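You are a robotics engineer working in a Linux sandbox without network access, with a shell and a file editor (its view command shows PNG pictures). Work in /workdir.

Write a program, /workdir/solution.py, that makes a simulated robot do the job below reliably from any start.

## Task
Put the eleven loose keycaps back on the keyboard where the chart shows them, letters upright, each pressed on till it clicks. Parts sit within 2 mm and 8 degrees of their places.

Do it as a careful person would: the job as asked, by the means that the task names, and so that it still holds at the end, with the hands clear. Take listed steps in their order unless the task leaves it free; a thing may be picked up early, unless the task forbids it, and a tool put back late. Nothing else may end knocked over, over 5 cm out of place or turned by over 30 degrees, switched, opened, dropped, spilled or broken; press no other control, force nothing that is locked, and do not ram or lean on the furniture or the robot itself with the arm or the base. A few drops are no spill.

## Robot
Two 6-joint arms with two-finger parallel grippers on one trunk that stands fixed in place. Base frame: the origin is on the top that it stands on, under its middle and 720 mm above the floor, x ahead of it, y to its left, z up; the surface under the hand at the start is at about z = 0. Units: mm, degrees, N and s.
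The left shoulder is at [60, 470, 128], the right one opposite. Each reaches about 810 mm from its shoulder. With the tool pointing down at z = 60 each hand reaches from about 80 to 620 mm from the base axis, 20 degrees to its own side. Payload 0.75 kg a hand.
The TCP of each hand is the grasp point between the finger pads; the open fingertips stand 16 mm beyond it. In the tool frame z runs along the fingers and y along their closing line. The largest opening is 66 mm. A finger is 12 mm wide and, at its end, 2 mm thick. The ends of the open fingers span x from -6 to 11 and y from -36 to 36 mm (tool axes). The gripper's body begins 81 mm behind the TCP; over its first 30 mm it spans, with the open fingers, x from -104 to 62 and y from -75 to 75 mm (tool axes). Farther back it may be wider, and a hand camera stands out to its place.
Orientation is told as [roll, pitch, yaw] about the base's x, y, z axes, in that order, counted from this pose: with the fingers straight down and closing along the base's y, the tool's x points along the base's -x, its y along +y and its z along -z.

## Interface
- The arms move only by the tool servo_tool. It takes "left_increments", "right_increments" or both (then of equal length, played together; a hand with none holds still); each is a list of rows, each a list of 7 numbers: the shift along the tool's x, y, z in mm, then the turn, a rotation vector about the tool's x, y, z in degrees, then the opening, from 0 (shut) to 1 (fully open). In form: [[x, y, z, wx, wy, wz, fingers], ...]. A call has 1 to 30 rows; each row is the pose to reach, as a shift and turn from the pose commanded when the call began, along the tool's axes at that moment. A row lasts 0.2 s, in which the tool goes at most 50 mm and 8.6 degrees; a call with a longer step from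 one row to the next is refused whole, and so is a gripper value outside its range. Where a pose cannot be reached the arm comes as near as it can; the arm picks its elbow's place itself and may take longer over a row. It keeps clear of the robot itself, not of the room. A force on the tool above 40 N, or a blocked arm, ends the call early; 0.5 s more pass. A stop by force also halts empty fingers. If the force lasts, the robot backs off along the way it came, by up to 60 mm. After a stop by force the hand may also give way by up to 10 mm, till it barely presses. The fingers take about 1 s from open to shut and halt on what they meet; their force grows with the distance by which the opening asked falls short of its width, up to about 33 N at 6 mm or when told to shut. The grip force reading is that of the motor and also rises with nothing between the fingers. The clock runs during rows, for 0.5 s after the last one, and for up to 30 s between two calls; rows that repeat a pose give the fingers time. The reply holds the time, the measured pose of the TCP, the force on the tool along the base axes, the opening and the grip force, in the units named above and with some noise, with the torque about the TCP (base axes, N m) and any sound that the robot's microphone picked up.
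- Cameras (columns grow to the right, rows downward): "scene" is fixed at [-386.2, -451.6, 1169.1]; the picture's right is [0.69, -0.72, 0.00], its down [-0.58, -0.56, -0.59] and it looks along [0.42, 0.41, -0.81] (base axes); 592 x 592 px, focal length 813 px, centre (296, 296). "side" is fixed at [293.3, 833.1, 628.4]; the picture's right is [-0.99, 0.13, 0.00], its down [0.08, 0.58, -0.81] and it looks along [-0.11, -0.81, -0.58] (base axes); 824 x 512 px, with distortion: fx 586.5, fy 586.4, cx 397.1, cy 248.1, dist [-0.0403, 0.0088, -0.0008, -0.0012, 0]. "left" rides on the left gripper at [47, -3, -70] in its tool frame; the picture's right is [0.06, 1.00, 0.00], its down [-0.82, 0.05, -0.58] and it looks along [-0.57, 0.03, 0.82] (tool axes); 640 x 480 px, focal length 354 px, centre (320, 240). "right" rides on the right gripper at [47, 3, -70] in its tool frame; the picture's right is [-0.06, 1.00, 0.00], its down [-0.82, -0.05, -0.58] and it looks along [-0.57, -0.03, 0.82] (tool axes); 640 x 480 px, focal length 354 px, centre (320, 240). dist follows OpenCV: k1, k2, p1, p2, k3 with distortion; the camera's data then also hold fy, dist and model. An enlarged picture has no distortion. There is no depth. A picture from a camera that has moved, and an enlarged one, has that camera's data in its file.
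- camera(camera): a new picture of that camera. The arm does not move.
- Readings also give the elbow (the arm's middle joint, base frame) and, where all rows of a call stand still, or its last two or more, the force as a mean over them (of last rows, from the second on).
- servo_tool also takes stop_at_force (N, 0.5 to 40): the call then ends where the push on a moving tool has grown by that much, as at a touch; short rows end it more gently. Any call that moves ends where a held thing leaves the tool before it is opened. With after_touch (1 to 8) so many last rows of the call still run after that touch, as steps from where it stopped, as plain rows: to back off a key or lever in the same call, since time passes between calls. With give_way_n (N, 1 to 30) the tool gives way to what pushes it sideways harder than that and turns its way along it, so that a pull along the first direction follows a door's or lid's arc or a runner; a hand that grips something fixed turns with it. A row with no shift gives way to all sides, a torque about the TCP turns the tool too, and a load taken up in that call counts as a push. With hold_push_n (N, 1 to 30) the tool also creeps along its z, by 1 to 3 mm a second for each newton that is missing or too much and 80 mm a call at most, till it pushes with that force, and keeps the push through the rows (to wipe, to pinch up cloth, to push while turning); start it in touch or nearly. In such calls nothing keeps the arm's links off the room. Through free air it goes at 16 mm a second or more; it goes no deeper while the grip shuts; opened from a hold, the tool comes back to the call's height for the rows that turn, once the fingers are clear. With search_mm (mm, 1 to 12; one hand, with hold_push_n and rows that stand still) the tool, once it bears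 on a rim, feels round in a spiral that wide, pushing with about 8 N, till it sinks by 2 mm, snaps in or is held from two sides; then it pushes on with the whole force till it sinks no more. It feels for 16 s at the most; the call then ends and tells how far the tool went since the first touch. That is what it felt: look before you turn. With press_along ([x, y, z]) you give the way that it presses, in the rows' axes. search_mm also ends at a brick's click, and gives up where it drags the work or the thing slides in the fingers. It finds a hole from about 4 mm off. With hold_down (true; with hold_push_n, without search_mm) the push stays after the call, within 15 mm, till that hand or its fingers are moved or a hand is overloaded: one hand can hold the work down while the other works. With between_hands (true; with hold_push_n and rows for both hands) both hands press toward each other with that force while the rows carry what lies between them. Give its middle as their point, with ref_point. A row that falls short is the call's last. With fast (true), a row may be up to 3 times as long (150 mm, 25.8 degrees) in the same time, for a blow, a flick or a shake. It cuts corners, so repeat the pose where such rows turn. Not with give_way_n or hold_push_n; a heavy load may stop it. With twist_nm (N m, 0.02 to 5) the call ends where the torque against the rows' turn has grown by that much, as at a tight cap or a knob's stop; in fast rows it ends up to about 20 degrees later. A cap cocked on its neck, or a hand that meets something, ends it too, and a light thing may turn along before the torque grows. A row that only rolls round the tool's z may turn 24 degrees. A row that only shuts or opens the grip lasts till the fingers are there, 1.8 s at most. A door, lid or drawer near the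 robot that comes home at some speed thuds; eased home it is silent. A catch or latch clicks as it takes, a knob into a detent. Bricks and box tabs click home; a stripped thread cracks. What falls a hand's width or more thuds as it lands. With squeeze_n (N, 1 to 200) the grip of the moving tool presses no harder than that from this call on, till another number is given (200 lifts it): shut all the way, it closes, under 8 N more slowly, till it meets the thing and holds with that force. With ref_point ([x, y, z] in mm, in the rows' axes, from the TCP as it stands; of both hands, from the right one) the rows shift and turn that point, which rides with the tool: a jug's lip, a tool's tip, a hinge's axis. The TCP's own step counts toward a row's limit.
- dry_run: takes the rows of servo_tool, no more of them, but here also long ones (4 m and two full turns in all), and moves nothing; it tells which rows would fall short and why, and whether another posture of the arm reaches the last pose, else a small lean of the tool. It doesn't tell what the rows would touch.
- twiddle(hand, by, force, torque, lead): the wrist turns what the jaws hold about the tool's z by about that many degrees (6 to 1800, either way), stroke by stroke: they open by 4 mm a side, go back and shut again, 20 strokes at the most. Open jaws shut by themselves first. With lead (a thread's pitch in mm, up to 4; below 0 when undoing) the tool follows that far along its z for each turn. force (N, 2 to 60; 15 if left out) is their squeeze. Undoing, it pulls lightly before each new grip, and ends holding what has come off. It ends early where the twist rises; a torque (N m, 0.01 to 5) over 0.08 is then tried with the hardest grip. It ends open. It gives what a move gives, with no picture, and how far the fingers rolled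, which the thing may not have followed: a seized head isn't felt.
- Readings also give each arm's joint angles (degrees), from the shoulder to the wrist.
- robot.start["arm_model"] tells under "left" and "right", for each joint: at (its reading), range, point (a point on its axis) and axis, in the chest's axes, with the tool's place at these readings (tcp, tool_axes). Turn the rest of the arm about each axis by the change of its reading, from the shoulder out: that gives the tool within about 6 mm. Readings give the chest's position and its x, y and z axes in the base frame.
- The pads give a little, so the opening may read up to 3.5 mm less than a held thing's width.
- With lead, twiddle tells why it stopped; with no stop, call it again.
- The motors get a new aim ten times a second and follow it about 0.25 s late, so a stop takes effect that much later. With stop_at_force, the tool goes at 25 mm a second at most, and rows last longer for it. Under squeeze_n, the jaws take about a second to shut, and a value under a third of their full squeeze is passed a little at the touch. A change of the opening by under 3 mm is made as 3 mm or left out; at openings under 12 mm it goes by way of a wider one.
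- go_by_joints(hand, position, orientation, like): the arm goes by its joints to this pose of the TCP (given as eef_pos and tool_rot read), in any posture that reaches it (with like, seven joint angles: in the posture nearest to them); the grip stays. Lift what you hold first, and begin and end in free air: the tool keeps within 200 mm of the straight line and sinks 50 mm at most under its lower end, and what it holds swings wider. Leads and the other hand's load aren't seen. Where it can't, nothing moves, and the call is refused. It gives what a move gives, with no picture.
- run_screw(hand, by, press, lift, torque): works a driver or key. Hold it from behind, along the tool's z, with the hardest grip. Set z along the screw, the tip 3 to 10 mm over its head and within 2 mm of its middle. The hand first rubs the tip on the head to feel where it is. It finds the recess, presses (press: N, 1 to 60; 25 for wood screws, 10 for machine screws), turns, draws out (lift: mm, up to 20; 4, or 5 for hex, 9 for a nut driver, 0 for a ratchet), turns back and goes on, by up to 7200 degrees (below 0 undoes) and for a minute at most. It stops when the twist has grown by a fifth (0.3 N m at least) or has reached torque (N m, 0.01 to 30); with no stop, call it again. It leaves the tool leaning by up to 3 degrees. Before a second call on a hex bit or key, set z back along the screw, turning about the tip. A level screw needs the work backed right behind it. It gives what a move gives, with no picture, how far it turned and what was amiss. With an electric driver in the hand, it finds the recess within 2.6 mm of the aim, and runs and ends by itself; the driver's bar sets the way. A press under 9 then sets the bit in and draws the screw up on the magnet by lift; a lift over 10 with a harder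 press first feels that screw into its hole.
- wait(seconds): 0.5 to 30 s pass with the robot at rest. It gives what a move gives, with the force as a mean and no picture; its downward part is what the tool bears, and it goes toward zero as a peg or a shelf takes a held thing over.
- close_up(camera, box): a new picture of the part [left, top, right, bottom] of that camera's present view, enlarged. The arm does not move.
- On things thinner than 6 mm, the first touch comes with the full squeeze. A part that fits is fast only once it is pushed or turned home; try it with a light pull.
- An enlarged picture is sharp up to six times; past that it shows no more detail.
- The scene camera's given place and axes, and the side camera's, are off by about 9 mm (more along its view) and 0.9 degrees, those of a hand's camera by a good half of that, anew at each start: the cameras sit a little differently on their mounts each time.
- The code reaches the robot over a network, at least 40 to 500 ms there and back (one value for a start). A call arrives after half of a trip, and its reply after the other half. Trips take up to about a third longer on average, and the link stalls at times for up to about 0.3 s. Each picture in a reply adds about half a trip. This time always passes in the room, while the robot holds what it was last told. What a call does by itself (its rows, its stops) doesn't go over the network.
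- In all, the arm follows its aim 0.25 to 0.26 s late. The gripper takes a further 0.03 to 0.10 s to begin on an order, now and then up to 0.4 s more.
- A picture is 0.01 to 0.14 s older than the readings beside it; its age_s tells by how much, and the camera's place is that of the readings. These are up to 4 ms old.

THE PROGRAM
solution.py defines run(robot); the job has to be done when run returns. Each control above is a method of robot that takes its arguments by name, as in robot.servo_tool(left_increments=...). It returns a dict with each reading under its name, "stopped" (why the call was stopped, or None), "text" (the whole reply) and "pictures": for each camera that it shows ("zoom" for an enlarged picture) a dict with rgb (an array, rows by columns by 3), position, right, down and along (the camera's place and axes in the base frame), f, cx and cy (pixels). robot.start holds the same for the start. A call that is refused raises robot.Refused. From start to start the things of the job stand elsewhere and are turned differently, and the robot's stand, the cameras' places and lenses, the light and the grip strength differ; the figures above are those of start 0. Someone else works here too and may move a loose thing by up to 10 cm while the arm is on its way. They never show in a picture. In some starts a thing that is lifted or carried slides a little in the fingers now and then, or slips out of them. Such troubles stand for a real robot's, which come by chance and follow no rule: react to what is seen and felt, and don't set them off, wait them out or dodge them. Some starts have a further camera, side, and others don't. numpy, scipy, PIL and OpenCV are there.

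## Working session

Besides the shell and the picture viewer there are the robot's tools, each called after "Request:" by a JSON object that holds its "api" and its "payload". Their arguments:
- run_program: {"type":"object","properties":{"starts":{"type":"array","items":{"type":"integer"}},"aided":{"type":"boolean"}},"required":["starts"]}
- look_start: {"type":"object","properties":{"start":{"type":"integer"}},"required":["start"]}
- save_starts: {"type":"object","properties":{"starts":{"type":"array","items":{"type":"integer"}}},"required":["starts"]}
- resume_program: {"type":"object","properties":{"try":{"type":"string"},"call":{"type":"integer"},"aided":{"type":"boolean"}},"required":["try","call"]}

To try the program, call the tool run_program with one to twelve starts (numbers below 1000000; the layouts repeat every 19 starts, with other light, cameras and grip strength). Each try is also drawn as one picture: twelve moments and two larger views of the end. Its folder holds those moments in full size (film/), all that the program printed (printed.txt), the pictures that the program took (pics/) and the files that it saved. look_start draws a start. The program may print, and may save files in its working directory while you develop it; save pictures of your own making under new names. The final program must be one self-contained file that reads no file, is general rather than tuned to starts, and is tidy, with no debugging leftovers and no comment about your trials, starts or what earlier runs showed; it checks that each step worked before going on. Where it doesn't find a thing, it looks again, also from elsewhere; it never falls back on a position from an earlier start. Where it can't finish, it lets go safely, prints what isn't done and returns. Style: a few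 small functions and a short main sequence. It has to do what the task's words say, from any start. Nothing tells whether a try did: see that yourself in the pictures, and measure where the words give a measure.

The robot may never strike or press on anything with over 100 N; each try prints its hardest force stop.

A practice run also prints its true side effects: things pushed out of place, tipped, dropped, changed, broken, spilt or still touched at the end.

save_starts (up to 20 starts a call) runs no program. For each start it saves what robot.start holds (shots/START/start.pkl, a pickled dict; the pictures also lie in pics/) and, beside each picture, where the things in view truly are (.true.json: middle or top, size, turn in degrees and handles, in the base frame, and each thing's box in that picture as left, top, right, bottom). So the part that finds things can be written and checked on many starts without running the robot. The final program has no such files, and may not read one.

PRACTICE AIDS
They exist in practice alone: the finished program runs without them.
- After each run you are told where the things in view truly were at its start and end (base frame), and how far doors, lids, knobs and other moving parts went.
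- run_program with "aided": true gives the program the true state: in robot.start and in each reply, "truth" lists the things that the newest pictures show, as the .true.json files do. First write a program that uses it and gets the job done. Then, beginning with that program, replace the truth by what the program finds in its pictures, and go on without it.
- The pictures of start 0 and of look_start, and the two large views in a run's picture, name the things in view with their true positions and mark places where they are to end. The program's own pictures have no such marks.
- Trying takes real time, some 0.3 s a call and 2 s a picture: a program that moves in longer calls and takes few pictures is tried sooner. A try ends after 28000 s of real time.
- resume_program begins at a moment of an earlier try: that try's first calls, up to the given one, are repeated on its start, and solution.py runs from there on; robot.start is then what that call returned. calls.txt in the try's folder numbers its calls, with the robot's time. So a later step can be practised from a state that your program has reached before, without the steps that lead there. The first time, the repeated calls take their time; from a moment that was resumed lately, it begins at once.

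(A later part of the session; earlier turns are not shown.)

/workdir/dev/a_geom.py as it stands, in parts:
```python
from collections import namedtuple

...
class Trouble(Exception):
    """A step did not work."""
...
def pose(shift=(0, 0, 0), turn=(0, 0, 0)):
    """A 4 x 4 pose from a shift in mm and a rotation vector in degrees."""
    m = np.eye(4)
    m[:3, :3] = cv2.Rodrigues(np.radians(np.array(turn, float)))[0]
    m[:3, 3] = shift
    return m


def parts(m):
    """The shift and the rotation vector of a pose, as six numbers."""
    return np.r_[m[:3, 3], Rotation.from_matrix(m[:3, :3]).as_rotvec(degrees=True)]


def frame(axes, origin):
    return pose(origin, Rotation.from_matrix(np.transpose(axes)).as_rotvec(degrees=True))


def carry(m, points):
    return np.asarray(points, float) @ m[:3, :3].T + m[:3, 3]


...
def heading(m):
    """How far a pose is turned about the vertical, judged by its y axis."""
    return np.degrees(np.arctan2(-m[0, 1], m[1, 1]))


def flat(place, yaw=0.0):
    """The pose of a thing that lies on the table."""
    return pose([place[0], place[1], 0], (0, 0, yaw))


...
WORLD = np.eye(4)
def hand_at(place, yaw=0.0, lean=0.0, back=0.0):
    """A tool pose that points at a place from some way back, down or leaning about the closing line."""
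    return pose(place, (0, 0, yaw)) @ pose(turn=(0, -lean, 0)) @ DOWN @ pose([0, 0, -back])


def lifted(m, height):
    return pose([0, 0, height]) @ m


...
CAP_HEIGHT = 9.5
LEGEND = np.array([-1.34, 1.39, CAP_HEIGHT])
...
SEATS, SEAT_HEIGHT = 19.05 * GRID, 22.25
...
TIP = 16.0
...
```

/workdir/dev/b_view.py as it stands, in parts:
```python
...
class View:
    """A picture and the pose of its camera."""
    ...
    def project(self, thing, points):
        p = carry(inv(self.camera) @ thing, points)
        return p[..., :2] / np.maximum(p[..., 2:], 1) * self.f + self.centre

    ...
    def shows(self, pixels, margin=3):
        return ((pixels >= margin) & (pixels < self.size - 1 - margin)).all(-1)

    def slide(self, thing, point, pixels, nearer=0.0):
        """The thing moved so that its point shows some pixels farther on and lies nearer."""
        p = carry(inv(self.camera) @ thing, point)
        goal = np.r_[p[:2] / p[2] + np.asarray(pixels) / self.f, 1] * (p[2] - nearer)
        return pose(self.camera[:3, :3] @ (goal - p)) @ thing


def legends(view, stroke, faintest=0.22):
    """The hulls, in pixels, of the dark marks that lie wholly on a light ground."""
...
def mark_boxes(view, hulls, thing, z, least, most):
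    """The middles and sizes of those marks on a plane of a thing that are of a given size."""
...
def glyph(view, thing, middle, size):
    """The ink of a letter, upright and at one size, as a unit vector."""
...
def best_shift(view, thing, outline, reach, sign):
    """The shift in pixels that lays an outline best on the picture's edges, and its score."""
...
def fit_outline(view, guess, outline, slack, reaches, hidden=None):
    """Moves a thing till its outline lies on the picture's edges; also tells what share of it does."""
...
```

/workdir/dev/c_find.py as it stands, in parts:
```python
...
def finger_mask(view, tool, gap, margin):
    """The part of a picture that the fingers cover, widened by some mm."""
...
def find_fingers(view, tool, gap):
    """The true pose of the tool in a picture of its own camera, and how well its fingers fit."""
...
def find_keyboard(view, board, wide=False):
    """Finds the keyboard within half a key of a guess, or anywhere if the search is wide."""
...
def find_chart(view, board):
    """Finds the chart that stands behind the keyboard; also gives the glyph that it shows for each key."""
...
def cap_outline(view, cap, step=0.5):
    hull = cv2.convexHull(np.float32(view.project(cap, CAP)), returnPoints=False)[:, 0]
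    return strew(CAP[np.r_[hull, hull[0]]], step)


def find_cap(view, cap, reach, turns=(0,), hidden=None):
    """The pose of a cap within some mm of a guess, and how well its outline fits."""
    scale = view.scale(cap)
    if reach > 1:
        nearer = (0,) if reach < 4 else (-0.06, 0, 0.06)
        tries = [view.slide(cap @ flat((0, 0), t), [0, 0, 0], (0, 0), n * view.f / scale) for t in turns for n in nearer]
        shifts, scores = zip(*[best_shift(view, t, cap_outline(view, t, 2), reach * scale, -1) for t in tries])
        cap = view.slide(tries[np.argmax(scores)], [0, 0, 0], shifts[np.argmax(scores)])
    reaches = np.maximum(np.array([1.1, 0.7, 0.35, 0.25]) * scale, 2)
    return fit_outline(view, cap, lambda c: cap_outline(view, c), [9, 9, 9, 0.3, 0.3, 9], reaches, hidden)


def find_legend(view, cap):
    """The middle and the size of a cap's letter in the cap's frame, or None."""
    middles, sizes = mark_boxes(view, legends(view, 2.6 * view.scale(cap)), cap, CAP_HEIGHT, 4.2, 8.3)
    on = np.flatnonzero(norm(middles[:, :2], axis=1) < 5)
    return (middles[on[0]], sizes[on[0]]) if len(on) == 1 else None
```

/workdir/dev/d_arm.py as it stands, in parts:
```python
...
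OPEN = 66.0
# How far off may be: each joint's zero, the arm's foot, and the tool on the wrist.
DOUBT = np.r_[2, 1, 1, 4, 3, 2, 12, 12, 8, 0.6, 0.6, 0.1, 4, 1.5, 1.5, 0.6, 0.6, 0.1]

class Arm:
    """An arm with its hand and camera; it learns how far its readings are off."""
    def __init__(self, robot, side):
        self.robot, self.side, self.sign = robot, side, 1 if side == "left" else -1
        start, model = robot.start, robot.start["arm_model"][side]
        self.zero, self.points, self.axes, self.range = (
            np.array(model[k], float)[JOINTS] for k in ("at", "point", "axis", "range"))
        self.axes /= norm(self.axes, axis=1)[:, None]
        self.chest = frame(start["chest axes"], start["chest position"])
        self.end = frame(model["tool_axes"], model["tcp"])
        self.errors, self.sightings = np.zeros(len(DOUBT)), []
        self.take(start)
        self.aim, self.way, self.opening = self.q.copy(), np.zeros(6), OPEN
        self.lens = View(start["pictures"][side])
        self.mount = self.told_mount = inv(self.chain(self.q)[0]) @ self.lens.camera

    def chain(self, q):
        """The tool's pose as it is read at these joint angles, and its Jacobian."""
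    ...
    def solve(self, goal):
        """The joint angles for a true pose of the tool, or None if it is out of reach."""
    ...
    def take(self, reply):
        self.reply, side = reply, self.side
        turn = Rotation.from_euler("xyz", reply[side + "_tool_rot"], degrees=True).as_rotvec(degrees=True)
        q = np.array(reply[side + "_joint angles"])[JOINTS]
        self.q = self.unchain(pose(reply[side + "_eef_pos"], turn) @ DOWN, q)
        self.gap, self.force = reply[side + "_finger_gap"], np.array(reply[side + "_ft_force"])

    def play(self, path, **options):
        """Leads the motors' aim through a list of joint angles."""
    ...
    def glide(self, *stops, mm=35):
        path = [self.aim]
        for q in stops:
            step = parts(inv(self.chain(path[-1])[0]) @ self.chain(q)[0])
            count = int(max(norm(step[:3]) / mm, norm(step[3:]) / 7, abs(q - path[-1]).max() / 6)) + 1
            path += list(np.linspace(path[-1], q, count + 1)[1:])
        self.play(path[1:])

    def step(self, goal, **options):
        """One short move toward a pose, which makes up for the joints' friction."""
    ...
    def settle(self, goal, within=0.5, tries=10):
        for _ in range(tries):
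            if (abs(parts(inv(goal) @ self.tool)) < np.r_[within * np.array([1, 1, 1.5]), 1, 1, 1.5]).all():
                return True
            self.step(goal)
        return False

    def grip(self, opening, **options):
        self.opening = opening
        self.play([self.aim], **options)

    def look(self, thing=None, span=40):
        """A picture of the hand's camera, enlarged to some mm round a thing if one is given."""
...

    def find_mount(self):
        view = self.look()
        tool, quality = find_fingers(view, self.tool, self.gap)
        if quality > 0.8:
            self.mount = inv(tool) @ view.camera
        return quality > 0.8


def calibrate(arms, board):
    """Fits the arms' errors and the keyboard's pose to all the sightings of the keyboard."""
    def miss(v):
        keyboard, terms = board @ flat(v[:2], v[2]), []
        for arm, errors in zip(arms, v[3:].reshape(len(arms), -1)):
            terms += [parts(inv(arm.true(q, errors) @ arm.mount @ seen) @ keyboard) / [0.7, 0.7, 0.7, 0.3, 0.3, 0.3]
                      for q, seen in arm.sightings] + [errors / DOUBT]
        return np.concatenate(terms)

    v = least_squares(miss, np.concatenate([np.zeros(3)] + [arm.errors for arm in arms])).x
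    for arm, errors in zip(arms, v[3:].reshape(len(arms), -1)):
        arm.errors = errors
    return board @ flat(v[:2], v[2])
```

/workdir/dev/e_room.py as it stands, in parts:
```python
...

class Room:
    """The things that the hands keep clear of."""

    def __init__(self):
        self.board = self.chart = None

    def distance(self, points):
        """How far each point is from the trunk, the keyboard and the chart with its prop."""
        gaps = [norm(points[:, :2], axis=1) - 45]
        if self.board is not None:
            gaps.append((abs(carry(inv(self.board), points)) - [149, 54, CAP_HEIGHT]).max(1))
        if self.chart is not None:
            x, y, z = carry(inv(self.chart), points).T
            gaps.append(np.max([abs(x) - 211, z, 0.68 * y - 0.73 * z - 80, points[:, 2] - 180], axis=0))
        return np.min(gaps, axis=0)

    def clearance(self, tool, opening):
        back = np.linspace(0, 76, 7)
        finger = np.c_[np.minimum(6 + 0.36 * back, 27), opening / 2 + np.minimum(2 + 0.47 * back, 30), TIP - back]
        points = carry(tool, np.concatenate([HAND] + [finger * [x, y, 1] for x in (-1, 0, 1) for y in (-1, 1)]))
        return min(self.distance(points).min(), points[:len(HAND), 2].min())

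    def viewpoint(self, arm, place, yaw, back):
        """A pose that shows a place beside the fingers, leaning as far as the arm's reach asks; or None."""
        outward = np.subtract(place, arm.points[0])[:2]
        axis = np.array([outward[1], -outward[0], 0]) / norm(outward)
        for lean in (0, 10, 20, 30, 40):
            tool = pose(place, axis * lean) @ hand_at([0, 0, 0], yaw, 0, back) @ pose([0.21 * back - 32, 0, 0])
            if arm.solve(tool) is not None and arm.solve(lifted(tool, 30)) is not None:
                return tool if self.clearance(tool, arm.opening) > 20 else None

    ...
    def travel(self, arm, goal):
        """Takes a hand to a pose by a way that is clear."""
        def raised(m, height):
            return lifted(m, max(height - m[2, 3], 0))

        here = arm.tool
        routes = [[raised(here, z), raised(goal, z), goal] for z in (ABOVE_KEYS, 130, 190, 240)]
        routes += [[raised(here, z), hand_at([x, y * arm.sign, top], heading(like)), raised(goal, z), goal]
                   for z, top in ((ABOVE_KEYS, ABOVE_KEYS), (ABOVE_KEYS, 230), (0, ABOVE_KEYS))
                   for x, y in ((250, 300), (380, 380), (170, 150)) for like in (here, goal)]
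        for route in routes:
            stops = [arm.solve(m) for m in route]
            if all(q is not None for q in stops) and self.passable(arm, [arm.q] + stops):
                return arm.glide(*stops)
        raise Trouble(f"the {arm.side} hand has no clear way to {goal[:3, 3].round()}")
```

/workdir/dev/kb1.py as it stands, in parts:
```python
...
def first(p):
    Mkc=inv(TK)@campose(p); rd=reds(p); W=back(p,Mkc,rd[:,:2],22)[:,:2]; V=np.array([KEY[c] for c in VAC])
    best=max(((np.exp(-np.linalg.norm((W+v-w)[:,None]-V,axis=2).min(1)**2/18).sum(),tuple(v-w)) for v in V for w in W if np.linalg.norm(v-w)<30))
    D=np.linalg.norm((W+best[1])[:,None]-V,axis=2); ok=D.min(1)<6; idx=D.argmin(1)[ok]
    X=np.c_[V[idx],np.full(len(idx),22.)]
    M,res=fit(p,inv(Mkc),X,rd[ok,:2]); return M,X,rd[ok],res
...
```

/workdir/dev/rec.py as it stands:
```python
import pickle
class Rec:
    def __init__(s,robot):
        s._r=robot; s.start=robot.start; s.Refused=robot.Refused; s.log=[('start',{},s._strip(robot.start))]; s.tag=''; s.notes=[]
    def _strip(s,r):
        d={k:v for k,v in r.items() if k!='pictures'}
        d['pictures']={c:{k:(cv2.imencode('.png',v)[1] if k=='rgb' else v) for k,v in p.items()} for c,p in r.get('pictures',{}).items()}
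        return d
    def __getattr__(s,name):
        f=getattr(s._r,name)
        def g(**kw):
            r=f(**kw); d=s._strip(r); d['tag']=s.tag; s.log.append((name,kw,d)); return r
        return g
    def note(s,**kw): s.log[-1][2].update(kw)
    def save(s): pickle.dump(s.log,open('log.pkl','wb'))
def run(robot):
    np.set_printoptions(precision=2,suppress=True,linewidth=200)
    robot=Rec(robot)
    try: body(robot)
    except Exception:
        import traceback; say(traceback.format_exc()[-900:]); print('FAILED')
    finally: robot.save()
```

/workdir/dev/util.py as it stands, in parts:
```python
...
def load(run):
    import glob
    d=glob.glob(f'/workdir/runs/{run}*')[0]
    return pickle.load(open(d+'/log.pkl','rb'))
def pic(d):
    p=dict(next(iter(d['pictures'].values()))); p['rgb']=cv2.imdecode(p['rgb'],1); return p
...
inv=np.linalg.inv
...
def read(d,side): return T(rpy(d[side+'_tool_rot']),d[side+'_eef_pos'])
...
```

View /tmp/a.png

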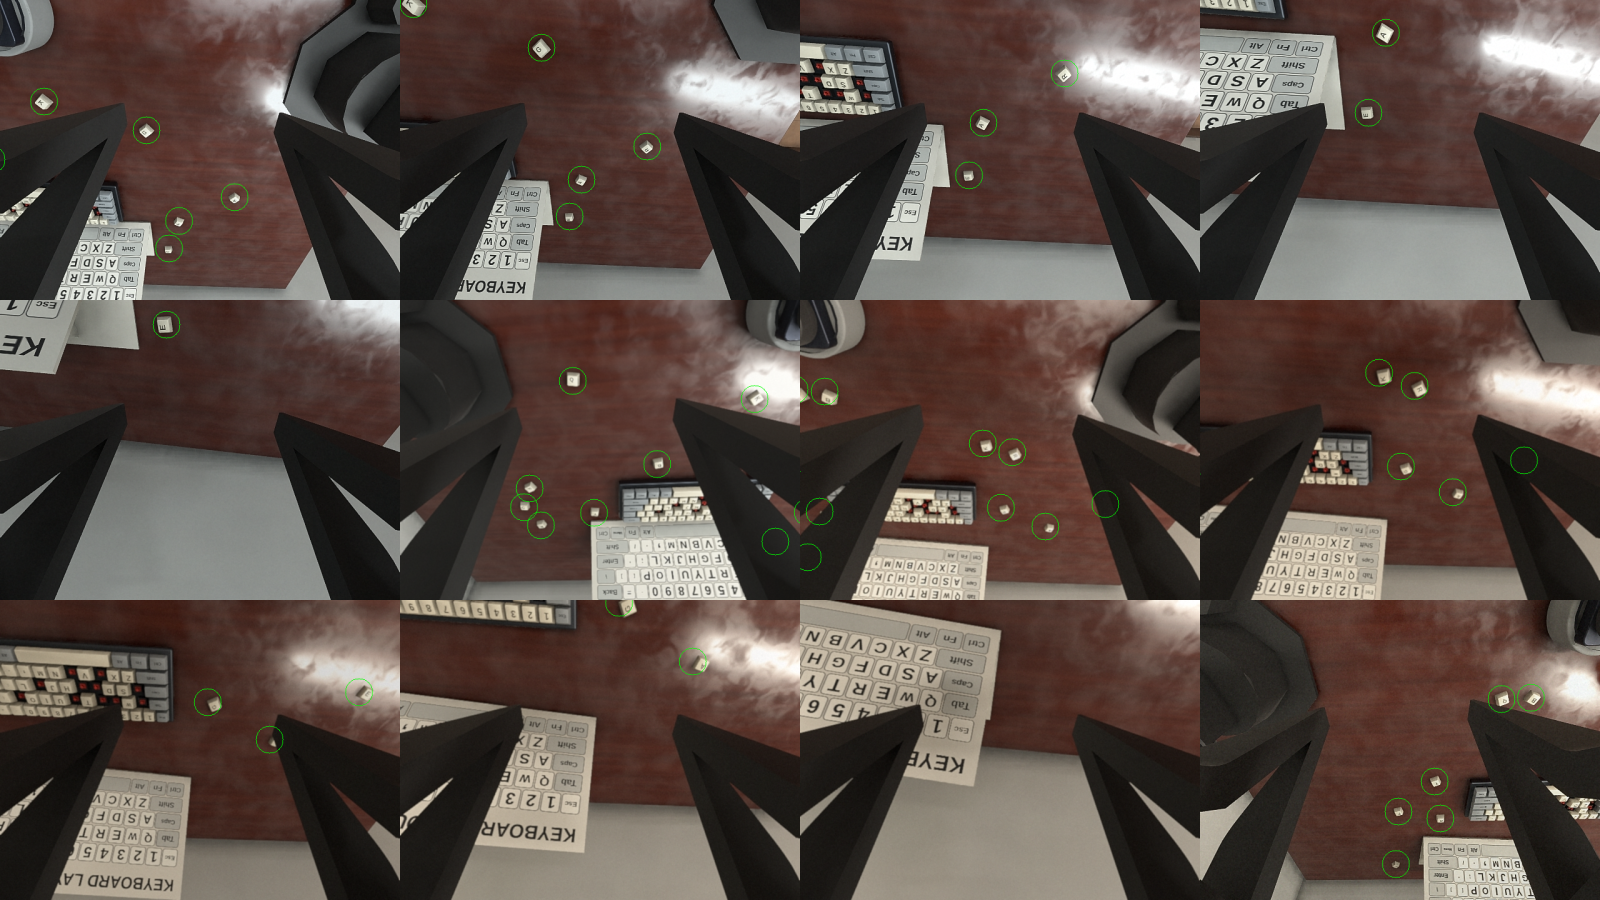

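```bash
cd /workdir/dev; python3 - <<'E'
s=open('c_find.py').read()
i=s.index("def find_cap(")
s=s[:i]+'''def find_legend(view, hulls, cap, within):
    """The middle and the size, in a cap's frame, of the letter that is nearest to the cap; or None."""
    middles, sizes = mark_boxes(view, hulls, cap, CAP_HEIGHT, 4.0, 9.5)
    gaps = norm(middles[:, :2], axis=1)
    return (middles[gaps.argmin()], sizes[gaps.argmin()]) if (gaps < within).any() else None


# A cap in a picture: its pose, the middle of its letter in its own frame, and that letter's glyph.
Cap = namedtuple("Cap", "pose legend glyph")


def find_cap(view, guess, within, legend=None, hidden=None):
    """Finds a cap, letter up, within some mm of a guess; its turn is known if its legend is given."""
    hulls, scale = legends(view, 2.6 * view.scale(guess)), view.scale(guess)
    letter = find_legend(view, hulls, guess, within + 2)
    if letter is None:
        return None
    cap = guess @ pose(letter[0] - ([0, 0, CAP_HEIGHT] if legend is None else legend))
    if legend is None:
        tries = [cap @ flat((0, 0), turn) for turn in range(0, 90, 6)]
        shifts, scores = zip(*[best_shift(view, t, cap_outline(view, t, 2), 3 * scale, -1) for t in tries])
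        cap = view.slide(tries[np.argmax(scores)], [0, 0, 0], shifts[np.argmax(scores)])
    reaches = np.maximum(np.array([0.9, 0.6, 0.35, 0.25]) * scale, 2)
    cap, quality = fit_outline(view, cap, lambda c: cap_outline(view, c), [9, 9, 9, 0.1, 0.1, 9], reaches, hidden)
    letter = find_legend(view, hulls, cap, 3)
    if quality < 0.6 or letter is None:
        return None
    cap = max((cap @ flat((0, 0), turn) for turn in (0, 90, 180, 270)),
              key=lambda c: carry(inv(cap) @ c, LEGEND) @ letter[0])
    letter = find_legend(view, hulls, cap, 3)
    return letter and Cap(cap, letter[0], glyph(view, cap, *letter))


def light_spots(view, hidden):
    """The places on the table of light patches as large as a cap, the plainest first."""
    steps = np.arange(-320, 321, 2)
    places = np.stack([*np.meshgrid(steps + view.camera[0, 3], steps + view.camera[1, 3]), np.full((321, 321), 5)], -1)
    pixels = view.project(WORLD, places).astype(np.float32)
    green = cv2.remap(view.smooth[..., 1], pixels, None, cv2.INTER_LINEAR, borderMode=cv2.BORDER_REPLICATE)
    green, middle = cv2.GaussianBlur(green, (0, 0), 1), cv2.GaussianBlur(green, (0, 0), 2.5)
    around = [np.roll(green, (round(10 * np.sin(a)), round(10 * np.cos(a))), (0, 1)) for a in np.arange(16) * np.pi / 8]
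    score = (middle + 10) / (np.sort(around, axis=0)[-3] + 10)
    free = cv2.remap(1 - hidden, pixels, None, cv2.INTER_NEAREST) > 0
    peak = (middle == cv2.dilate(middle, np.ones((11, 11)))) & free & view.shows(pixels, 6) & (score > 1.4)
    peak &= norm(places - view.camera[:3, 3], axis=2) < 1.5 * view.camera[2, 3]
    return places[peak][np.argsort(-score[peak])], -np.sort(-score[peak])
'''
open('c_find.py','w').write(s)
s=open('e_room.py').read()
s=s.replace('''    def viewpoint(''','''    def in_sight(self, view, place):
        return self.distance(np.linspace(place, view.camera[:3, 3], 80)).min() > 3

    def viewpoint(''')
open('e_room.py','w').write(s)
E
cat > t11.py <<'E'
import util,pickle,sys,time,json
for f in ('a_geom','b_view','c_find','d_arm','e_room'): exec(open(f+'.py').read())
for n in (4,12,16):
    L=util.load(f'010_start{n}'); caps=np.array([t['centre'] for t in L[0][2]['truth'] if t['name']=='keycap']); S={i:[] for i in range(len(caps))}; F=[]
    for d in [d for k,_,d in L if d.get('tag')=='survey' and k=='camera']:
        v=View(util.pic(d),d['camera']); room=Room(); room.board,room.chart=d['board'],d['chart']; t=time.time()
        P,sc=light_spots(v,finger_mask(v,d['tool'],66,2))
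        for p,s in zip(P,sc):
            if not room.in_sight(v,p): continue
            g=norm(caps-p,axis=1)
            if g.min()<20: S[g.argmin()].append(f'{s:.1f}/{g.min():.0f}')
            else: F.append((p[:2].round().tolist(),round(float(s),1)))
    print(n,time.time()-t,[' '.join(x) for x in S.values()],'\nfalse',F)
L=util.load('007')
for k,_,d in L:
    if k=='close_up':
        v=View(util.pic(d)); t=time.time(); c=find_cap(v,flat([215,353]),20); print(c and (parts(c.pose),c.legend),time.time()-t); g=c.glyph; break
L=util.load('010_start16'); d=[d for k,_,d in L if d.get('tag')=='chart' and k=='close_up'][0]; r,G=find_chart(View(util.pic(d),d['camera']),d['board'])
N='1234567890QWERTYUIOPASDFGHJKLZXCVBNM'
print(sorted([(round(float(g@x),2),N[k]) for k,x in G.items()])[::-1][:6])
K=[k for k in G if N[k] in 'QERYPAFGKCB']; print(sorted([(round(float(G[a]@G[b]),2),N[a]+N[b]) for a in K for b in K if a<b])[::-1][:8])
E
python3 t11.py
```

```text
4 0.04194784164428711 ['2.8/4', '2.4/2', '2.6/1', '2.6/4', '2.8/7 2.8/9', '2.8/0 2.6/2', '2.8/6 2.8/8', '2.9/1', '2.5/3 2.2/4', '3.0/5 2.9/7 2.9/7', '2.3/6'] 
false []
12 0.04995131492614746 ['3.2/1', '3.0/3 2.8/1 2.9/2', '2.5/3', '3.2/1 3.4/2 3.7/2', '3.0/3 2.9/2', '3.1/3 3.1/2 3.4/2', '3.0/6 3.1/1', '3.3/3 3.8/1', '3.1/5 2.2/0', '2.7/1', '2.6/3'] 
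false []
16 0.0469057559967041 ['2.1/3', '', '3.0/9 3.0/10', '1.6/4 2.9/4 2.9/4', '3.1/3 3.0/3', '', '3.1/2 3.0/4 3.0/4', '3.0/12 2.8/11', '3.2/9 3.1/11', '1.5/7 3.1/2 2.9/4', '3.0/12'] 
false []
(array([214.11, 347.57,   8.14,  -0.04,  -0.02, -25.39]), array([-1.12,  1.31,  9.5 ])) 0.16721487045288086
[(0.99, 'R'), (0.83, 'P'), (0.79, 'B'), (0.74, 'H'), (0.72, 'K'), (0.71, 'N')]
[(0.87, 'RP'), (0.87, 'GC'), (0.84, 'PF'), (0.82, 'EF'), (0.82, 'EB'), (0.79, 'RB'), (0.79, 'GB'), (0.75, 'PB')]
```

```bash
cd /workdir/dev; python3 - <<'E'
s=open('c_find.py').read()
s=s.replace("    return places[peak][np.argsort(-score[peak])], -np.sort(-score[peak])","    return places[peak]").replace(", the plainest first.",".")
open('c_find.py','w').write(s)
s=open('d_arm.py').read()
s=s.replace('''# How far off may be: each joint's zero, the arm's foot, and the tool on the wrist.
DOUBT = np.r_[2, 1, 1, 4, 3, 2, 12, 12, 8, 0.6, 0.6, 0.1, 4, 1.5, 1.5, 0.6, 0.6, 0.1]''','''# How far off may be: each joint's zero, the arm's foot, and the middle of the fingertips from the TCP.
DOUBT = np.r_[2, 1, 1, 4, 3, 2, 12, 12, 8, 0.6, 0.6, 0.1, 2, 1.5, 1.5, 0.6, 0.6, 0.1]
USUAL = np.r_[np.zeros(12), 3, np.zeros(5)]''')
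s=s.replace("self.errors, self.sightings = np.zeros(len(DOUBT)), []","self.errors, self.sightings, self.heard = USUAL, [], \"\"")
s=s.replace("[errors / DOUBT]","[(errors - USUAL) / DOUBT]")
s=s.replace('''np.array(reply[side + "_ft_force"])
''','''np.array(reply[side + "_ft_force"])
        self.heard += str(reply.get("heard", ""))
''')
s=s.replace("        self.mount = self.told_mount = inv(self.chain(self.q)[0]) @ self.lens.camera\n","        self.told_mount = inv(self.chain(self.q)[0]) @ self.lens.camera\n        self.mount = inv(self.tool) @ self.lens.camera\n")
i=s.index("    def find_mount"); j=s.index("def calibrate")
s=s[:i].rstrip()+"\n\n\n"+s[j:]
open('d_arm.py','w').write(s)
s=open('e_room.py').read()
s=s.replace('''class Room:
    """The things that the hands keep clear of."""

    def __init__(self):
        self.board = self.chart = None
''','''class Room:
    """The arms, and what is known of the things round them."""

    def __init__(self, robot):
        self.arms = [Arm(robot, side) for side in ("left", "right")]
        self.working = list(self.arms)
        self.board = self.chart = None
        self.bare, self.glyphs, self.spots = set(), {}, []
''')
s=s.replace('''    def viewpoint(''','''    def reaches(self, arm, tool, opening):
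        """Whether a hand can come down to a pose."""
        return (self.clearance(tool, opening) > 6 and arm.solve(lifted(tool, 50)) is not None
                and arm.solve(tool) is not None)

    def viewpoint(''')
s=s.replace('''        here = arm.tool
''','''        for other in [a for a in self.working if a is not arm]:
            self.park(other)
        self.working, here = [arm], arm.tool
''')
s+='''
    def park(self, arm):
        others, self.working = [a for a in self.working if a is not arm], []
        self.travel(arm, hand_at([230, 420 * arm.sign, 250]))
        self.working = others
'''
open('e_room.py','w').write(s)
E
cat > f_look.py <<'E'


# ---------------------------------------------------------------- looking round

LETTER_BLOCK = np.array([-25, 10, 0])


def learn_mount(room, arm):
    """Finds where the hand's camera truly sits, from the fingers in its picture."""
    fits = []
    for x, y, yaw in ((230, 420, 0), (230, 300, -60), (130, 220, 0), (260, 330, 90)):
        room.travel(arm, hand_at([x, y * arm.sign, 250], yaw * arm.sign))
        view = arm.look()
        tool, quality = find_fingers(view, arm.tool, arm.gap)
        fits.append((quality, inv(tool) @ view.camera))
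        if quality > 0.9:
            break
    quality, arm.mount = max(fits, key=lambda fit: fit[0])
    say('mount', len(fits), quality)
    if quality < 0.6:
        raise Trouble(f"the {arm.side} camera does not show its fingers")


def level(board):
    return lifted(flat(board[:2, 3], heading(board)), SEAT_HEIGHT)


def locate_keyboard(room, arm):
    """Looks from place to place till the keyboard is seen for certain."""
    known = [] if room.board is None else [carry(room.board, LETTER_BLOCK)]
    for place in known + [[x, y, SEAT_HEIGHT] for y in (20, -90, 130) for x in (270, 350, 190)]:
        for back in (210, 160, 135):
            tool = room.viewpoint(arm, place, 0, back)
            if tool is None:
                break
            room.travel(arm, tool)
            view = arm.look()
            sight = find_keyboard(view, level(flat(place, -90)), wide=True)
            if sight is None:
                break
            if sight.sure:
                room.board = level(sight.pose)
                return view, sight
            place = carry(sight.pose, LETTER_BLOCK)
    raise Trouble("the keyboard was not found")


def learn_arm(room, arm):
    """Calibrates an arm by views of the keyboard from all sides, and notes the bare switches."""
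    def note(view, sight):
        arm.sightings.append((arm.q, inv(view.camera) @ sight.pose))
        room.board = calibrate(room.arms, room.board)
        room.bare = (room.bare | sight.bare) - sight.lettered

    note(*locate_keyboard(room, arm))
    for aside, yaw, back in ((0, 0, 150), (25, 45, 130), (-20, -90, 130), (-40, 90, 130), (-25, -170, 130)):
        tool = room.viewpoint(arm, carry(room.board, LETTER_BLOCK + [aside * arm.sign, 0, 0]), yaw * arm.sign, back)
        if tool is not None:
            room.travel(arm, tool)
            view = arm.look()
            sight = find_keyboard(view, room.board)
            if sight and len(sight.lettered) > 7 and not sight.lettered & room.bare:
                note(view, sight)
    say('arm', len(arm.sightings), parts(room.board)[[0, 1, 5]], arm.errors, sorted(room.bare))
    if len(arm.sightings) < 3:
        raise Trouble(f"the {arm.side} hand does not see the keyboard well enough")


def read_chart(room):
    """Finds the chart, and the letter that it shows for each bare switch."""
    for aside, back, lean, arm in product((0, 70, -70), (190, 130, 260), (38, 50), room.arms[::-1]):
        tool = hand_at(carry(room.board, [aside - 25, back, 63]), heading(room.board) + 90, lean, 215) @ pose([20, 0, 0])
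        if tool[2, 3] < 215 or arm.solve(tool) is None or room.clearance(tool, OPEN) < 20:
            continue
        room.travel(arm, tool)
        sight, _ = find_chart(arm.look(), room.board)
        if sight and len(sight.lettered) > 20:
            sight, glyphs = find_chart(arm.look(sight.pose @ pose([-35, 15, 0]), 230), room.board)
            if sight and sight.sure:
                room.chart, room.glyphs = sight.pose, glyphs | room.glyphs
                if room.bare <= set(room.glyphs):
                    return
    raise Trouble("the chart could not be read")


def look_for_caps(room, arm, place, yaw=0, back=260):
    """Notes the spots round a place where a loose cap seems to lie."""
    tool = room.viewpoint(arm, [place[0], place[1], 0], yaw, back)
    if tool is not None:
        room.travel(arm, tool)
        view = arm.look()
        for spot in light_spots(view, finger_mask(view, arm.tool, arm.gap, 2)):
            if room.in_sight(view, spot) and all(norm(spot - known) > 22 for known in room.spots):
                room.spots.append(spot)


def survey(room):
    """Looks over the table, lane by lane, till there is a spot for each bare switch."""
    for y, xs in ((230, (40, 170, 300, 430, 560)), (400, (200, 330, 460, 590)), (70, (120, 230, 360, 490))):
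        for arm in sorted(room.arms, key=lambda a: a not in room.working):
            for x in xs:
                if len(room.spots) < len(room.bare):
                    look_for_caps(room, arm, (x, y * arm.sign))
    say('spots', len(room.spots))
E
cat > g_job.py <<'E'


# ---------------------------------------------------------------- fitting caps

GRIP_DEPTH, AJAR, SQUEEZE = 4.8, 28.0, 16


def arm_for(room, place):
    return min(room.arms, key=lambda arm: norm((place - arm.points[0])[:2]))


def see_cap(arm, guess, within, legend=None):
    view = arm.look(guess, 30 + 2 * within)
    return find_cap(view, guess, within, legend, finger_mask(view, arm.tool, arm.gap, 1))


def identify(room, spot):
    """Looks closely at a spot; gives the cap that lies there and the key that it belongs on."""
    arm, seen = arm_for(room, spot), 0
    for yaw in (0, 90, -90, 160):
        tool = room.viewpoint(arm, spot, yaw * arm.sign, 110)
        if tool is None:
            continue
        room.travel(arm, tool)
        cap = see_cap(arm, flat(spot), 22)
        if cap:
            scores = sorted([(0, None)] + [(cap.glyph @ room.glyphs[key], key) for key in room.bare], reverse=True)
            say('cap', NAMES[scores[0][1]], parts(cap.pose), np.round([scores[0][0], scores[1][0]], 2))
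            if scores[0][0] > max(0.9, scores[1][0] + 0.04):
                return cap, scores[0][1]
    raise Trouble(f"no cap could be read at {spot[:2].round()}")


def grasps(leans=(0,)):
    """Poses of the tool in a cap's frame, with the fingertips on the upper part of its walls."""
    return [hand_at([0, 0, CAP_HEIGHT - GRIP_DEPTH], yaw, lean, TIP) for lean in leans for yaw in (90, 0, 180, -90)]


def seat_of(room, key):
    return room.board @ pose(SEATS[key])


def direct_ways(room, cap, key):
    """The arms and grasps that can take a cap straight to its seat."""
    for arm in sorted(room.arms, key=lambda a: norm((cap[:3, 3] + seat_of(room, key)[:3, 3] - 2 * a.points[0])[:2])):
        for grasp in grasps():
            if room.reaches(arm, cap @ grasp, AJAR) and room.reaches(arm, lifted(seat_of(room, key), 12) @ grasp, AJAR):
                yield arm, grasp


def relay(room, cap, key):
    """An arm, a grasp and a free place on the table from where the cap can go on to its seat."""
    places = np.array(list(product(range(100, 400, 30), range(-240, 241, 30), [5])))
    places = places[room.distance(places) > 45]
    places = [p for p in places if all(norm(p - spot) > 50 for spot in room.spots)]
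    places.sort(key=lambda p: norm(p - carry(room.board, [0, -120, 0])))
    for grasp, arm in product(grasps((0, 15, -15, 25, -25)), room.arms):
        if room.reaches(arm, cap @ grasp, AJAR):
            for place, yaw in product(places, (-90, 0, 180)):
                rest = flat(place, yaw)
                if room.reaches(arm, rest @ grasp, AJAR) and any(direct_ways(room, rest, key)):
                    return arm, grasp, rest
    raise Trouble(f"no hand can take the cap at {cap[:2, 3].round()}")


def pick(room, arm, cap, grasp):
    """Takes a cap up; gives it with its pose in the tool frame."""
    arm.opening = AJAR
    room.travel(arm, lifted(cap.pose @ grasp, 35))
    for height, within in ((30, 14), (9, 3)):
        arm.settle(lifted(cap.pose @ grasp, height), 1.5)
        cap = see_cap(arm, cap.pose, within, cap.legend)
        if cap is None:
            raise Trouble("the cap is not where it was")
    n = arm.settle(cap.pose @ grasp, 0.9)
    say(' down', n, parts(inv(cap.pose @ grasp) @ arm.tool), cap.pose[2, 3].round(2), cap.legend[:2])
    arm.grip(0, squeeze_n=SQUEEZE)
    if not 12 < arm.gap < 17.5:
        raise Trouble("the fingers missed the cap")
    arm.step(lifted(arm.tool, 12))
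    return in_hand(arm, cap._replace(pose=inv(grasp)), grasp)


def in_hand(arm, held, grasp):
    """Looks at the held cap; gives it with its present pose in the tool frame."""
    cap = see_cap(arm, arm.tool @ held.pose, 5, held.legend) if arm.gap > 10 else None
    if cap is None:
        raise Trouble("the cap has slipped")
    held = cap._replace(pose=inv(arm.tool) @ cap.pose)
    say(' held', parts(grasp @ held.pose), cap.legend[:2], arm.gap)
    return held


def release(arm):
    arm.grip(arm.gap + 3.5)
    arm.step(lifted(arm.tool, 20))


def set_down(room, arm, held, rest):
    room.travel(arm, lifted(rest, 20) @ inv(held.pose))
    for height in (6, -1):
        arm.settle(lifted(rest, height) @ inv(held.pose), 1.5, 3)
    release(arm)


def seat(room, arm, held, grasp, key):
    """Sets the held cap on its stem and presses it on till it clicks."""
    def over(height):
        return lifted(seat_of(room, key) @ pose(OFF), height) @ inv(held.pose)

    def where():
        return parts(inv(seat_of(room, key)) @ arm.tool @ held.pose)

    OFF = np.zeros(3)
    room.travel(arm, over(35))
    for size in (3.2, 2.6, 2.1, 1.6, 0, 0, 0):
        OFF = size * np.array([np.cos(key), np.sin(key), 0])
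        arm.settle(over(14), 1.5)
        sight = find_keyboard(arm.look(), room.board)
        say(' kb', len(sight.lettered), len(sight.bare), parts(inv(room.board) @ sight.pose))
        room.board = sight.pose
        held = in_hand(arm, held, grasp)
        n = arm.settle(over(6.5), 0.6)
        say(' try', size, n, where())
        arm.heard = ""
        arm.step(over(0))
        for i in range(7):
            say('   ', where()[:5], arm.force, arm.heard)
            if arm.heard:
                break
            arm.glide(arm.aim + arm.solve(lifted(arm.tool, -3)) - arm.q)
        arm.look(seat_of(room, key), 50)
        if arm.heard:
            release(arm)
            room.board = level(room.board)
            return
        arm.glide(arm.solve(lifted(arm.tool, 14)))
        arm.way = -arm.way * 0
    raise Trouble("no click")


def fit_cap(room, spot):
    cap, key = identify(room, spot)
    if not any(direct_ways(room, cap.pose, key)):
        arm, grasp, rest = relay(room, cap.pose, key)
        say('relay', arm.side, parts(rest))
        set_down(room, arm, pick(room, arm, cap, grasp), rest)
        cap = cap._replace(pose=rest)
    arm, grasp = next(direct_ways(room, cap.pose, key))
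    say('direct', arm.side, heading(grasp))
    seat(room, arm, pick(room, arm, cap, grasp), grasp, key)
    room.bare.remove(key)


def body(robot):
    room = Room(robot)
    for arm in room.arms:
        learn_mount(room, arm)
        learn_arm(room, arm)
    read_chart(room)
    survey(room)
    for _ in range(14):
        if not room.spots:
            break
        spot = min(room.spots, key=lambda s: arm_for(room, s) not in room.working)
        room.spots = [s for s in room.spots if s is not spot]
        try:
            fit_cap(room, spot)
        except Trouble as trouble:
            say('TROUBLE', trouble, len(robot.log))
            arm = room.working[0]
            place = arm.tool[:3, 3]
            arm.grip(max(arm.opening, arm.gap + 4))
            arm.step(lifted(arm.tool, 20))
            arm.opening = OPEN
            look_for_caps(room, arm, place)
    for arm in room.arms:
        room.park(arm)
E
cat > dbg.py <<'E'
LOG=open('out.txt','w')
def say(*a): print(' '.join(' '.join(str(x).split()) for x in a).replace('[ ','['),file=LOG,flush=True)
NAMES='1234567890QWERTYUIOPASDFGHJKLZXCVBNM'
E
sed -i 's/^from collections import namedtuple/from collections import namedtuple\nfrom itertools import product/' a_geom.py
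cat > mk.sh <<'E'
cd /workdir/dev; cat a_geom.py b_view.py c_find.py d_arm.py e_room.py f_look.py g_job.py dbg.py rec.py > ../solution.py; python3 -m pyflakes ../solution.py 2>/dev/null; python3 -c "import ast;ast.parse(open('../solution.py').read())"
E
sh mk.sh
```

```text
(no output)
```

Request:
{"api": "run_program", "payload": {"starts": [0], "aided": true}}

```text
start 0: the program ran to its end; ended at 942 s after 612 calls; force stops 5, the hardest at 46 N; side effects: none; picture: runs/011_start0/film.png
truly, at the start (base frame, mm): keycap middle [238.0, -261.0, 5.0], turned -15.0 degrees; keycap middle [533.0, 345.0, 5.0], turned 143.0 degrees; keycap middle [215.0, 353.0, 5.0], turned -26.0 degrees; keycap middle [337.0, -146.0, 5.0], turned -107.0 degrees; keycap middle [432.0, -283.0, 5.0], turned -132.0 degrees; keycap middle [392.0, 332.0, 5.0], turned -7.0 degrees; keycap middle [290.0, -240.0, 5.0], turned -65.0 degrees; keycap middle [226.0, 142.0, 5.0], turned 149.0 degrees; keycap middle [137.0, 195.0, 5.0], turned -28.0 degrees; keycap middle [347.0, -260.0, 5.0], turned 89.0 degrees; keycap middle [179.0, -144.0, 5.0], turned 128.0 degrees; keyboard middle [342.0, 40.0, 16.0], turned -90.0 degrees; layout chart middle [512.0, 49.0, 89.0], turned -98.0 degrees
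truly, at the end (base frame, mm): keycap middle [360.0, 142.0, 27.0], turned -90.0 degrees; keycap middle [361.0, 101.0, 28.0], turned -90.0 degrees; keycap middle [361.0, 85.0, 27.0], turned -90.0 degrees; keycap middle [141.0, 49.0, 5.0], turned -93.0 degrees; keycap middle [362.0, -29.0, 28.0], turned -89.0 degrees; keycap middle [341.0, 138.0, 27.0], turned -90.0 degrees; keycap middle [342.0, 80.0, 27.0], turned -89.0 degrees; keycap middle [342.0, 61.0, 27.0], turned -89.0 degrees; keycap middle [342.0, 4.0, 28.0], turned -91.0 degrees; keycap middle [403.0, -153.0, 8.0], turned 173.0 degrees; keycap middle [323.0, 52.0, 27.0], turned -90.0 degrees
```

```bash
cd /workdir/runs/011*; wc out.txt; head -120 out.txt
```

```text
 197 1727 9341 out.txt
mount 1 0.9951923076923077
arm 6 [341.45 40.95 -89.69] [-0. -0.01 0.34 -0.59 0.28 -0.48 0. 0. 0.53 -0.02 -0.05 0. 3.39 -0.14 -0. -0.07 -0.4 0. ] [10, 12, 13, 15, 19, 20, 23, 24, 27, 31, 33]
mount 1 1.0
arm 6 [343.81 37.22 -89.78] [1.38 0.12 -0.15 -5.7 -0.23 0.88 -2.84 3.19 -0.28 0.02 0.09 0. 4.23 0.6 0.25 -0.36 0.07 0. ] [10, 12, 13, 15, 19, 20, 23, 24, 27, 31, 33]
spots 11
cap G [227.47 138.33 1.66 0. 0.01 148.97] [1. 0.87]
direct left 90.0
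down True [-0.42 -0.49 0.39 -0.18 -0.24 0.19] 0.11 [-1.39 1.36]
held [-0.05 0.5 0.77 0.14 0.21 0.25] [-1.38 1.4 ] 15.2
kb 12 4 [0.45 -0.37 0.24 -0.05 -0.08 -0.07]
held [-0.06 0.57 0.61 0.14 0.19 0.4 ] [-1.38 1.44] 15.0
try 3.2 True [0.89 -2.36 7.02 -0.03 0.13 0.38]
 [-0.09 -0.55 0.51 0.35 -0.07] [1. 0.1 5.1] 
 [0.05 -0.59 0.41 0.25 -0.17] [0.7 1.4 8.8] 
 [-0.22 -0.3 -0.59 0.25 -0.27] [0. 0.7 14.6] snap
cap K [138.63 191.05 1.66 -0.01 -0. -27.79] [0.99 0.7 ]
direct left 90.0
down True [-0.02 0.56 0.18 -0.02 0.08 -0.03] 0.54 [-1.02 1.37]
held [-0.11 0.52 0.11 -0.12 0.16 0.56] [-1.2 1.41] 15.0
kb 10 4 [0.74 0.53 0.22 0.04 -0.02 0.06]
TROUBLE the cap has slipped 125
cap R [216.09 350.06 1.01 -0.01 -0.02 -25.84] [0.99 0.82]
direct left 90.0
down True [-0.47 0.77 0.53 -0.46 0.31 0.39] 0.48 [-1.07 1.35]
held [-0.05 0.13 0.38 -0.08 0.11 0.13] [-1.17 1.39] 15.0
kb 14 6 [-0.07 -0.14 -0.14 -0.02 0.07 -0.01]
held [-0.07 0. 0.49 -0.08 0.09 0.17] [-1.14 1.38] 15.0
try 3.2 True [3.01 1.15 7.38 0.23 -0.09 0.1 ]
 [2.94 2.4 5.95 0.42 -0.49] [-0.7 2.5 2.6] 
 [2.84 2.39 5.45 0.42 -0.49] [-1.4 4.1 5.3] 
 [2.55 2.29 4.86 0.42 -0.49] [-3.4 6.9 10.7] 
 [2.68 2.39 4.75 0.42 -0.59] [-4.2 8.6 16.4] 
 [2.71 2.38 4.75 0.42 -0.69] [-5.9 11. 20.3] 
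 [2.81 2.34 4.63 0.62 -0.99] [-6.6 11.1 23. ] 
 [2.84 2.47 4.62 0.72 -1.09] [-7.2 13. 27.5] 
kb 13 6 [0.18 0.29 -0.14 0. 0.01 0. ]
held [-0.06 -0.02 0.48 -0.1 0.11 0.21] [-1.15 1.38] 15.0
try 2.6 False [2.63 1.3 7.31 0.1 -0.08 0.04]
 [2.58 1.06 5.02 -0. 0.02] [-3. 4.1 13.2] 
 [2.55 1.08 4.91 0.1 -0.18] [-1.4 3.9 16.5] 
 [2.62 1.11 4.8 0.19 -0.38] [-3.9 6.3 19.9] 
 [2.74 1.24 4.79 0.29 -0.48] [-4.2 7.2 21.1] 
 [2.77 1.27 4.68 0.39 -0.58] [-6.5 9.5 26. ] 
 [2.83 1.36 4.67 0.38 -0.78] [-8.7 12.1 31.7] 
 [2.93 1.5 4.57 0.48 -0.78] [-10.4 14. 34.5] 
kb 14 7 [0.09 0.12 0.15 -0. -0. -0.03]
held [-0.07 -0.03 0.45 -0.12 0.14 0.26] [-1.13 1.37] 15.0
try 2.1 True [2.21 1.26 6.35 -0.13 -0.05 -0.08]
 [1.88 1.46 4.63 0.17 -0.25] [0.7 1.2 10.1] 
 [1.96 1.49 4.51 0.27 -0.45] [-0.8 2.5 13.1] 
 [1.89 1.56 4.4 0.47 -0.55] [-3. 4.4 16.1] 
 [1.3 1.75 2.3 0.47 -0.55] [-3.8 5.1 15.6] 
 [1.3 1.35 1.71 0.47 -0.55] [-5.9 7.3 16.9] 
 [1.16 0.87 1.09 0.57 -0.75] [-6.9 8.7 20.4] 
 [0.08 -0. -0.78 0.37 -0.55] [-8.4 11.6 25.7] snap
cap A [392.81 329.77 -0.04 -0. -0.04 -6.71] [1. 0.49]
direct left 90.0
down True [-0.07 0.16 0.77 -0.11 -0.08 0.07] -0.19 [-1.25 1.36]
held [-0.06 0.72 0.84 -0.09 0.14 0.05] [-1.26 1.4 ] 15.2
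kb 8 2 [0.95 0.34 0.11 -0.08 -0.01 -0.09]
held [-0.05 0.62 0.98 -0.09 0.14 0.08] [-1.27 1.38] 15.2
try 3.2 True [1.82 2.35 5.79 -0.36 0.01 -0.52]
 [2.4 2.82 5.46 0.15 -0.19] [-4.1 1.4 12.3] 
 [2.47 2.75 5.45 0.25 -0.39] [-4.5 4.3 15.5] 
 [2.47 2.78 5.34 0.35 -0.39] [-6.9 7.7 19.4] 
 [2.58 2.84 5.32 0.55 -0.69] [-9.4 7.4 22.5] 
 [2.61 2.87 5.22 0.65 -0.79] [-9.7 10.3 28.2] 
 [2.65 2.9 5.21 0.75 -0.89] [-12.5 12.9 33.1] 
 [2.2 2.57 5.52 0.64 -0.79] [-2.5 3. -0.3] 
kb 8 2 [0.16 0.4 -0. -0.02 -0.02 -0.03]
held [-0.05 0.62 0.92 -0.11 0.16 0.02] [-1.27 1.38] 15.2
try 2.6 True [1.33 2.07 6.84 0.15 -0.05 0.14]
 [0.23 0.24 0.81 -0.76 0.14] [-2.2 2.3 8.1] 
 [-0.18 0.03 -0.49 -0.77 0.14] [-3.9 3.7 13.9] snap
cap E [534.3 343.11 1.39 -0. -0. 143.53] [0.99 0.83]
direct left 90.0
down True [0.23 0.26 0.22 -0.47 0.04 0.04] -0.45 [-1.15 1.34]
held [-0.05 0.63 1.5 0.14 0.09 0.26] [-1.2 1.38] 15.5
kb 12 5 [-0.33 -0.24 -0.02 0. 0.1 0.07]
held [-0.08 0.76 1.16 0.15 0.08 0.22] [-1.18 1.44] 15.5
try 3.2 True [2.47 -2.01 6.44 -0.06 -0.05 -0.08]
 [2.3 -1.79 5.33 0.04 -0.15] [-3.1 3. 16.1] 
 [2.33 -1.66 5.12 0.14 -0.25] [-5.6 7.2 18.8] 
 [2.4 -1.73 5.11 0.24 -0.45] [-6.7 7.5 22.8] 
 [2.43 -1.7 4.9 0.34 -0.55] [-7. 9.6 26.7] 
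 [2.46 -1.67 4.9 0.44 -0.65] [-9.6 12.1 32.4] 
 [2.46 -1.54 4.79 0.53 -0.65] [-12. 13. 35.4] 
 [2.25 -1.44 5.59 0.53 -0.65] [-2.8 3.3 0.2] 
kb 13 5 [0.2 -0.01 0.02 0.01 -0.02 -0. ]
held [-0.07 0.76 1.04 0.13 0.1 0.03] [-1.09 1.43] 15.5
try 2.6 False [3.35 -0.45 8.38 0.62 -0.11 0.23]
 [3.4 -0.81 5.18 0.51 -0.31] [2.6 -4.3 22.7] 
 [3.28 -0.72 5.08 0.5 -0.31] [2. -3.1 28.2] 
 [3.32 -0.59 4.97 0.6 -0.41] [1. -0.9 33.5] 
 [3.34 -0.49 4.87 0.6 -0.51] [-1. 1.3 37. ] 
 [3.18 -0.56 5.66 0.7 -0.61] [-2.5 3.3 -0.8] 
 [3.41 -0.43 5.65 0.8 -0.71] [-1.5 2.7 1.8] 
 [3.65 -0.1 5.65 0.9 -0.81] [-2.2 1.9 6.6] 
kb 11 5 [0.2 0.09 -0.09 0.03 0.04 -0.01]
TROUBLE the cap has slipped 305
cap P [430.76 -285.47 0.6 0.02 -0.05 -132.21] [1. 0.83]
direct right 90.0
down True [-0.52 0.68 -0.68 -0.1 -0.14 0.17] -0.48 [-1.14 1.4 ]
held [0.11 0.21 0.27 0.13 0.15 -0.49] [-1.1 1.45] 14.8
kb 12 0 [-0.38 -0.56 0.42 -0.39 0.05 0.06]
TROUBLE the cap has slipped 325
cap Q [237.09 -263.06 0.55 -0.01 -0.03 -15.31] [1. 0.59]
relay right [220. 30. 0. 0. 0. -90.]
down True [-0.6 -0.13 0.61 0.19 -0.04 -0.15] 0.16 [-1.26 1.34]
held [0.04 -0.47 0.04 -0.09 0.19 -0.16] [-1.28 1.36] 14.5
direct left 90.0
down True [-0.01 -0.76 -1.23 0.1 0.09 -0.14] 0.14 [-1.27 1.34]
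held [-0.05 0.22 0.09 -0.01 0.01 0.72] [-1.26 1.37] 14.5
kb 9 1 [0.05 0.6 -0.05 0.19 -0.27 -0.09]
held [-0.04 0.31 -0.14 -0.02 0.01 0.66] [-1.28 1.43] 14.5
try 3.2 True [-2.57 -1.73 5.62 -0.05 0.07 -0.04]
 [-0.96 -0.57 2.5 0.15 -0.23] [-1.1 -0.5 2.2] 
 [-0.56 -0.17 0.6 0.15 -0.24] [0.2 -1.6 3.9] 
 [-0.22 0.16 0.39 0.25 -0.34] [-1.7 1.1 8.4] 
 [-0.43 -0.34 -0.51 0.25 -0.34] [-3.1 2.1 14.7] snap
```

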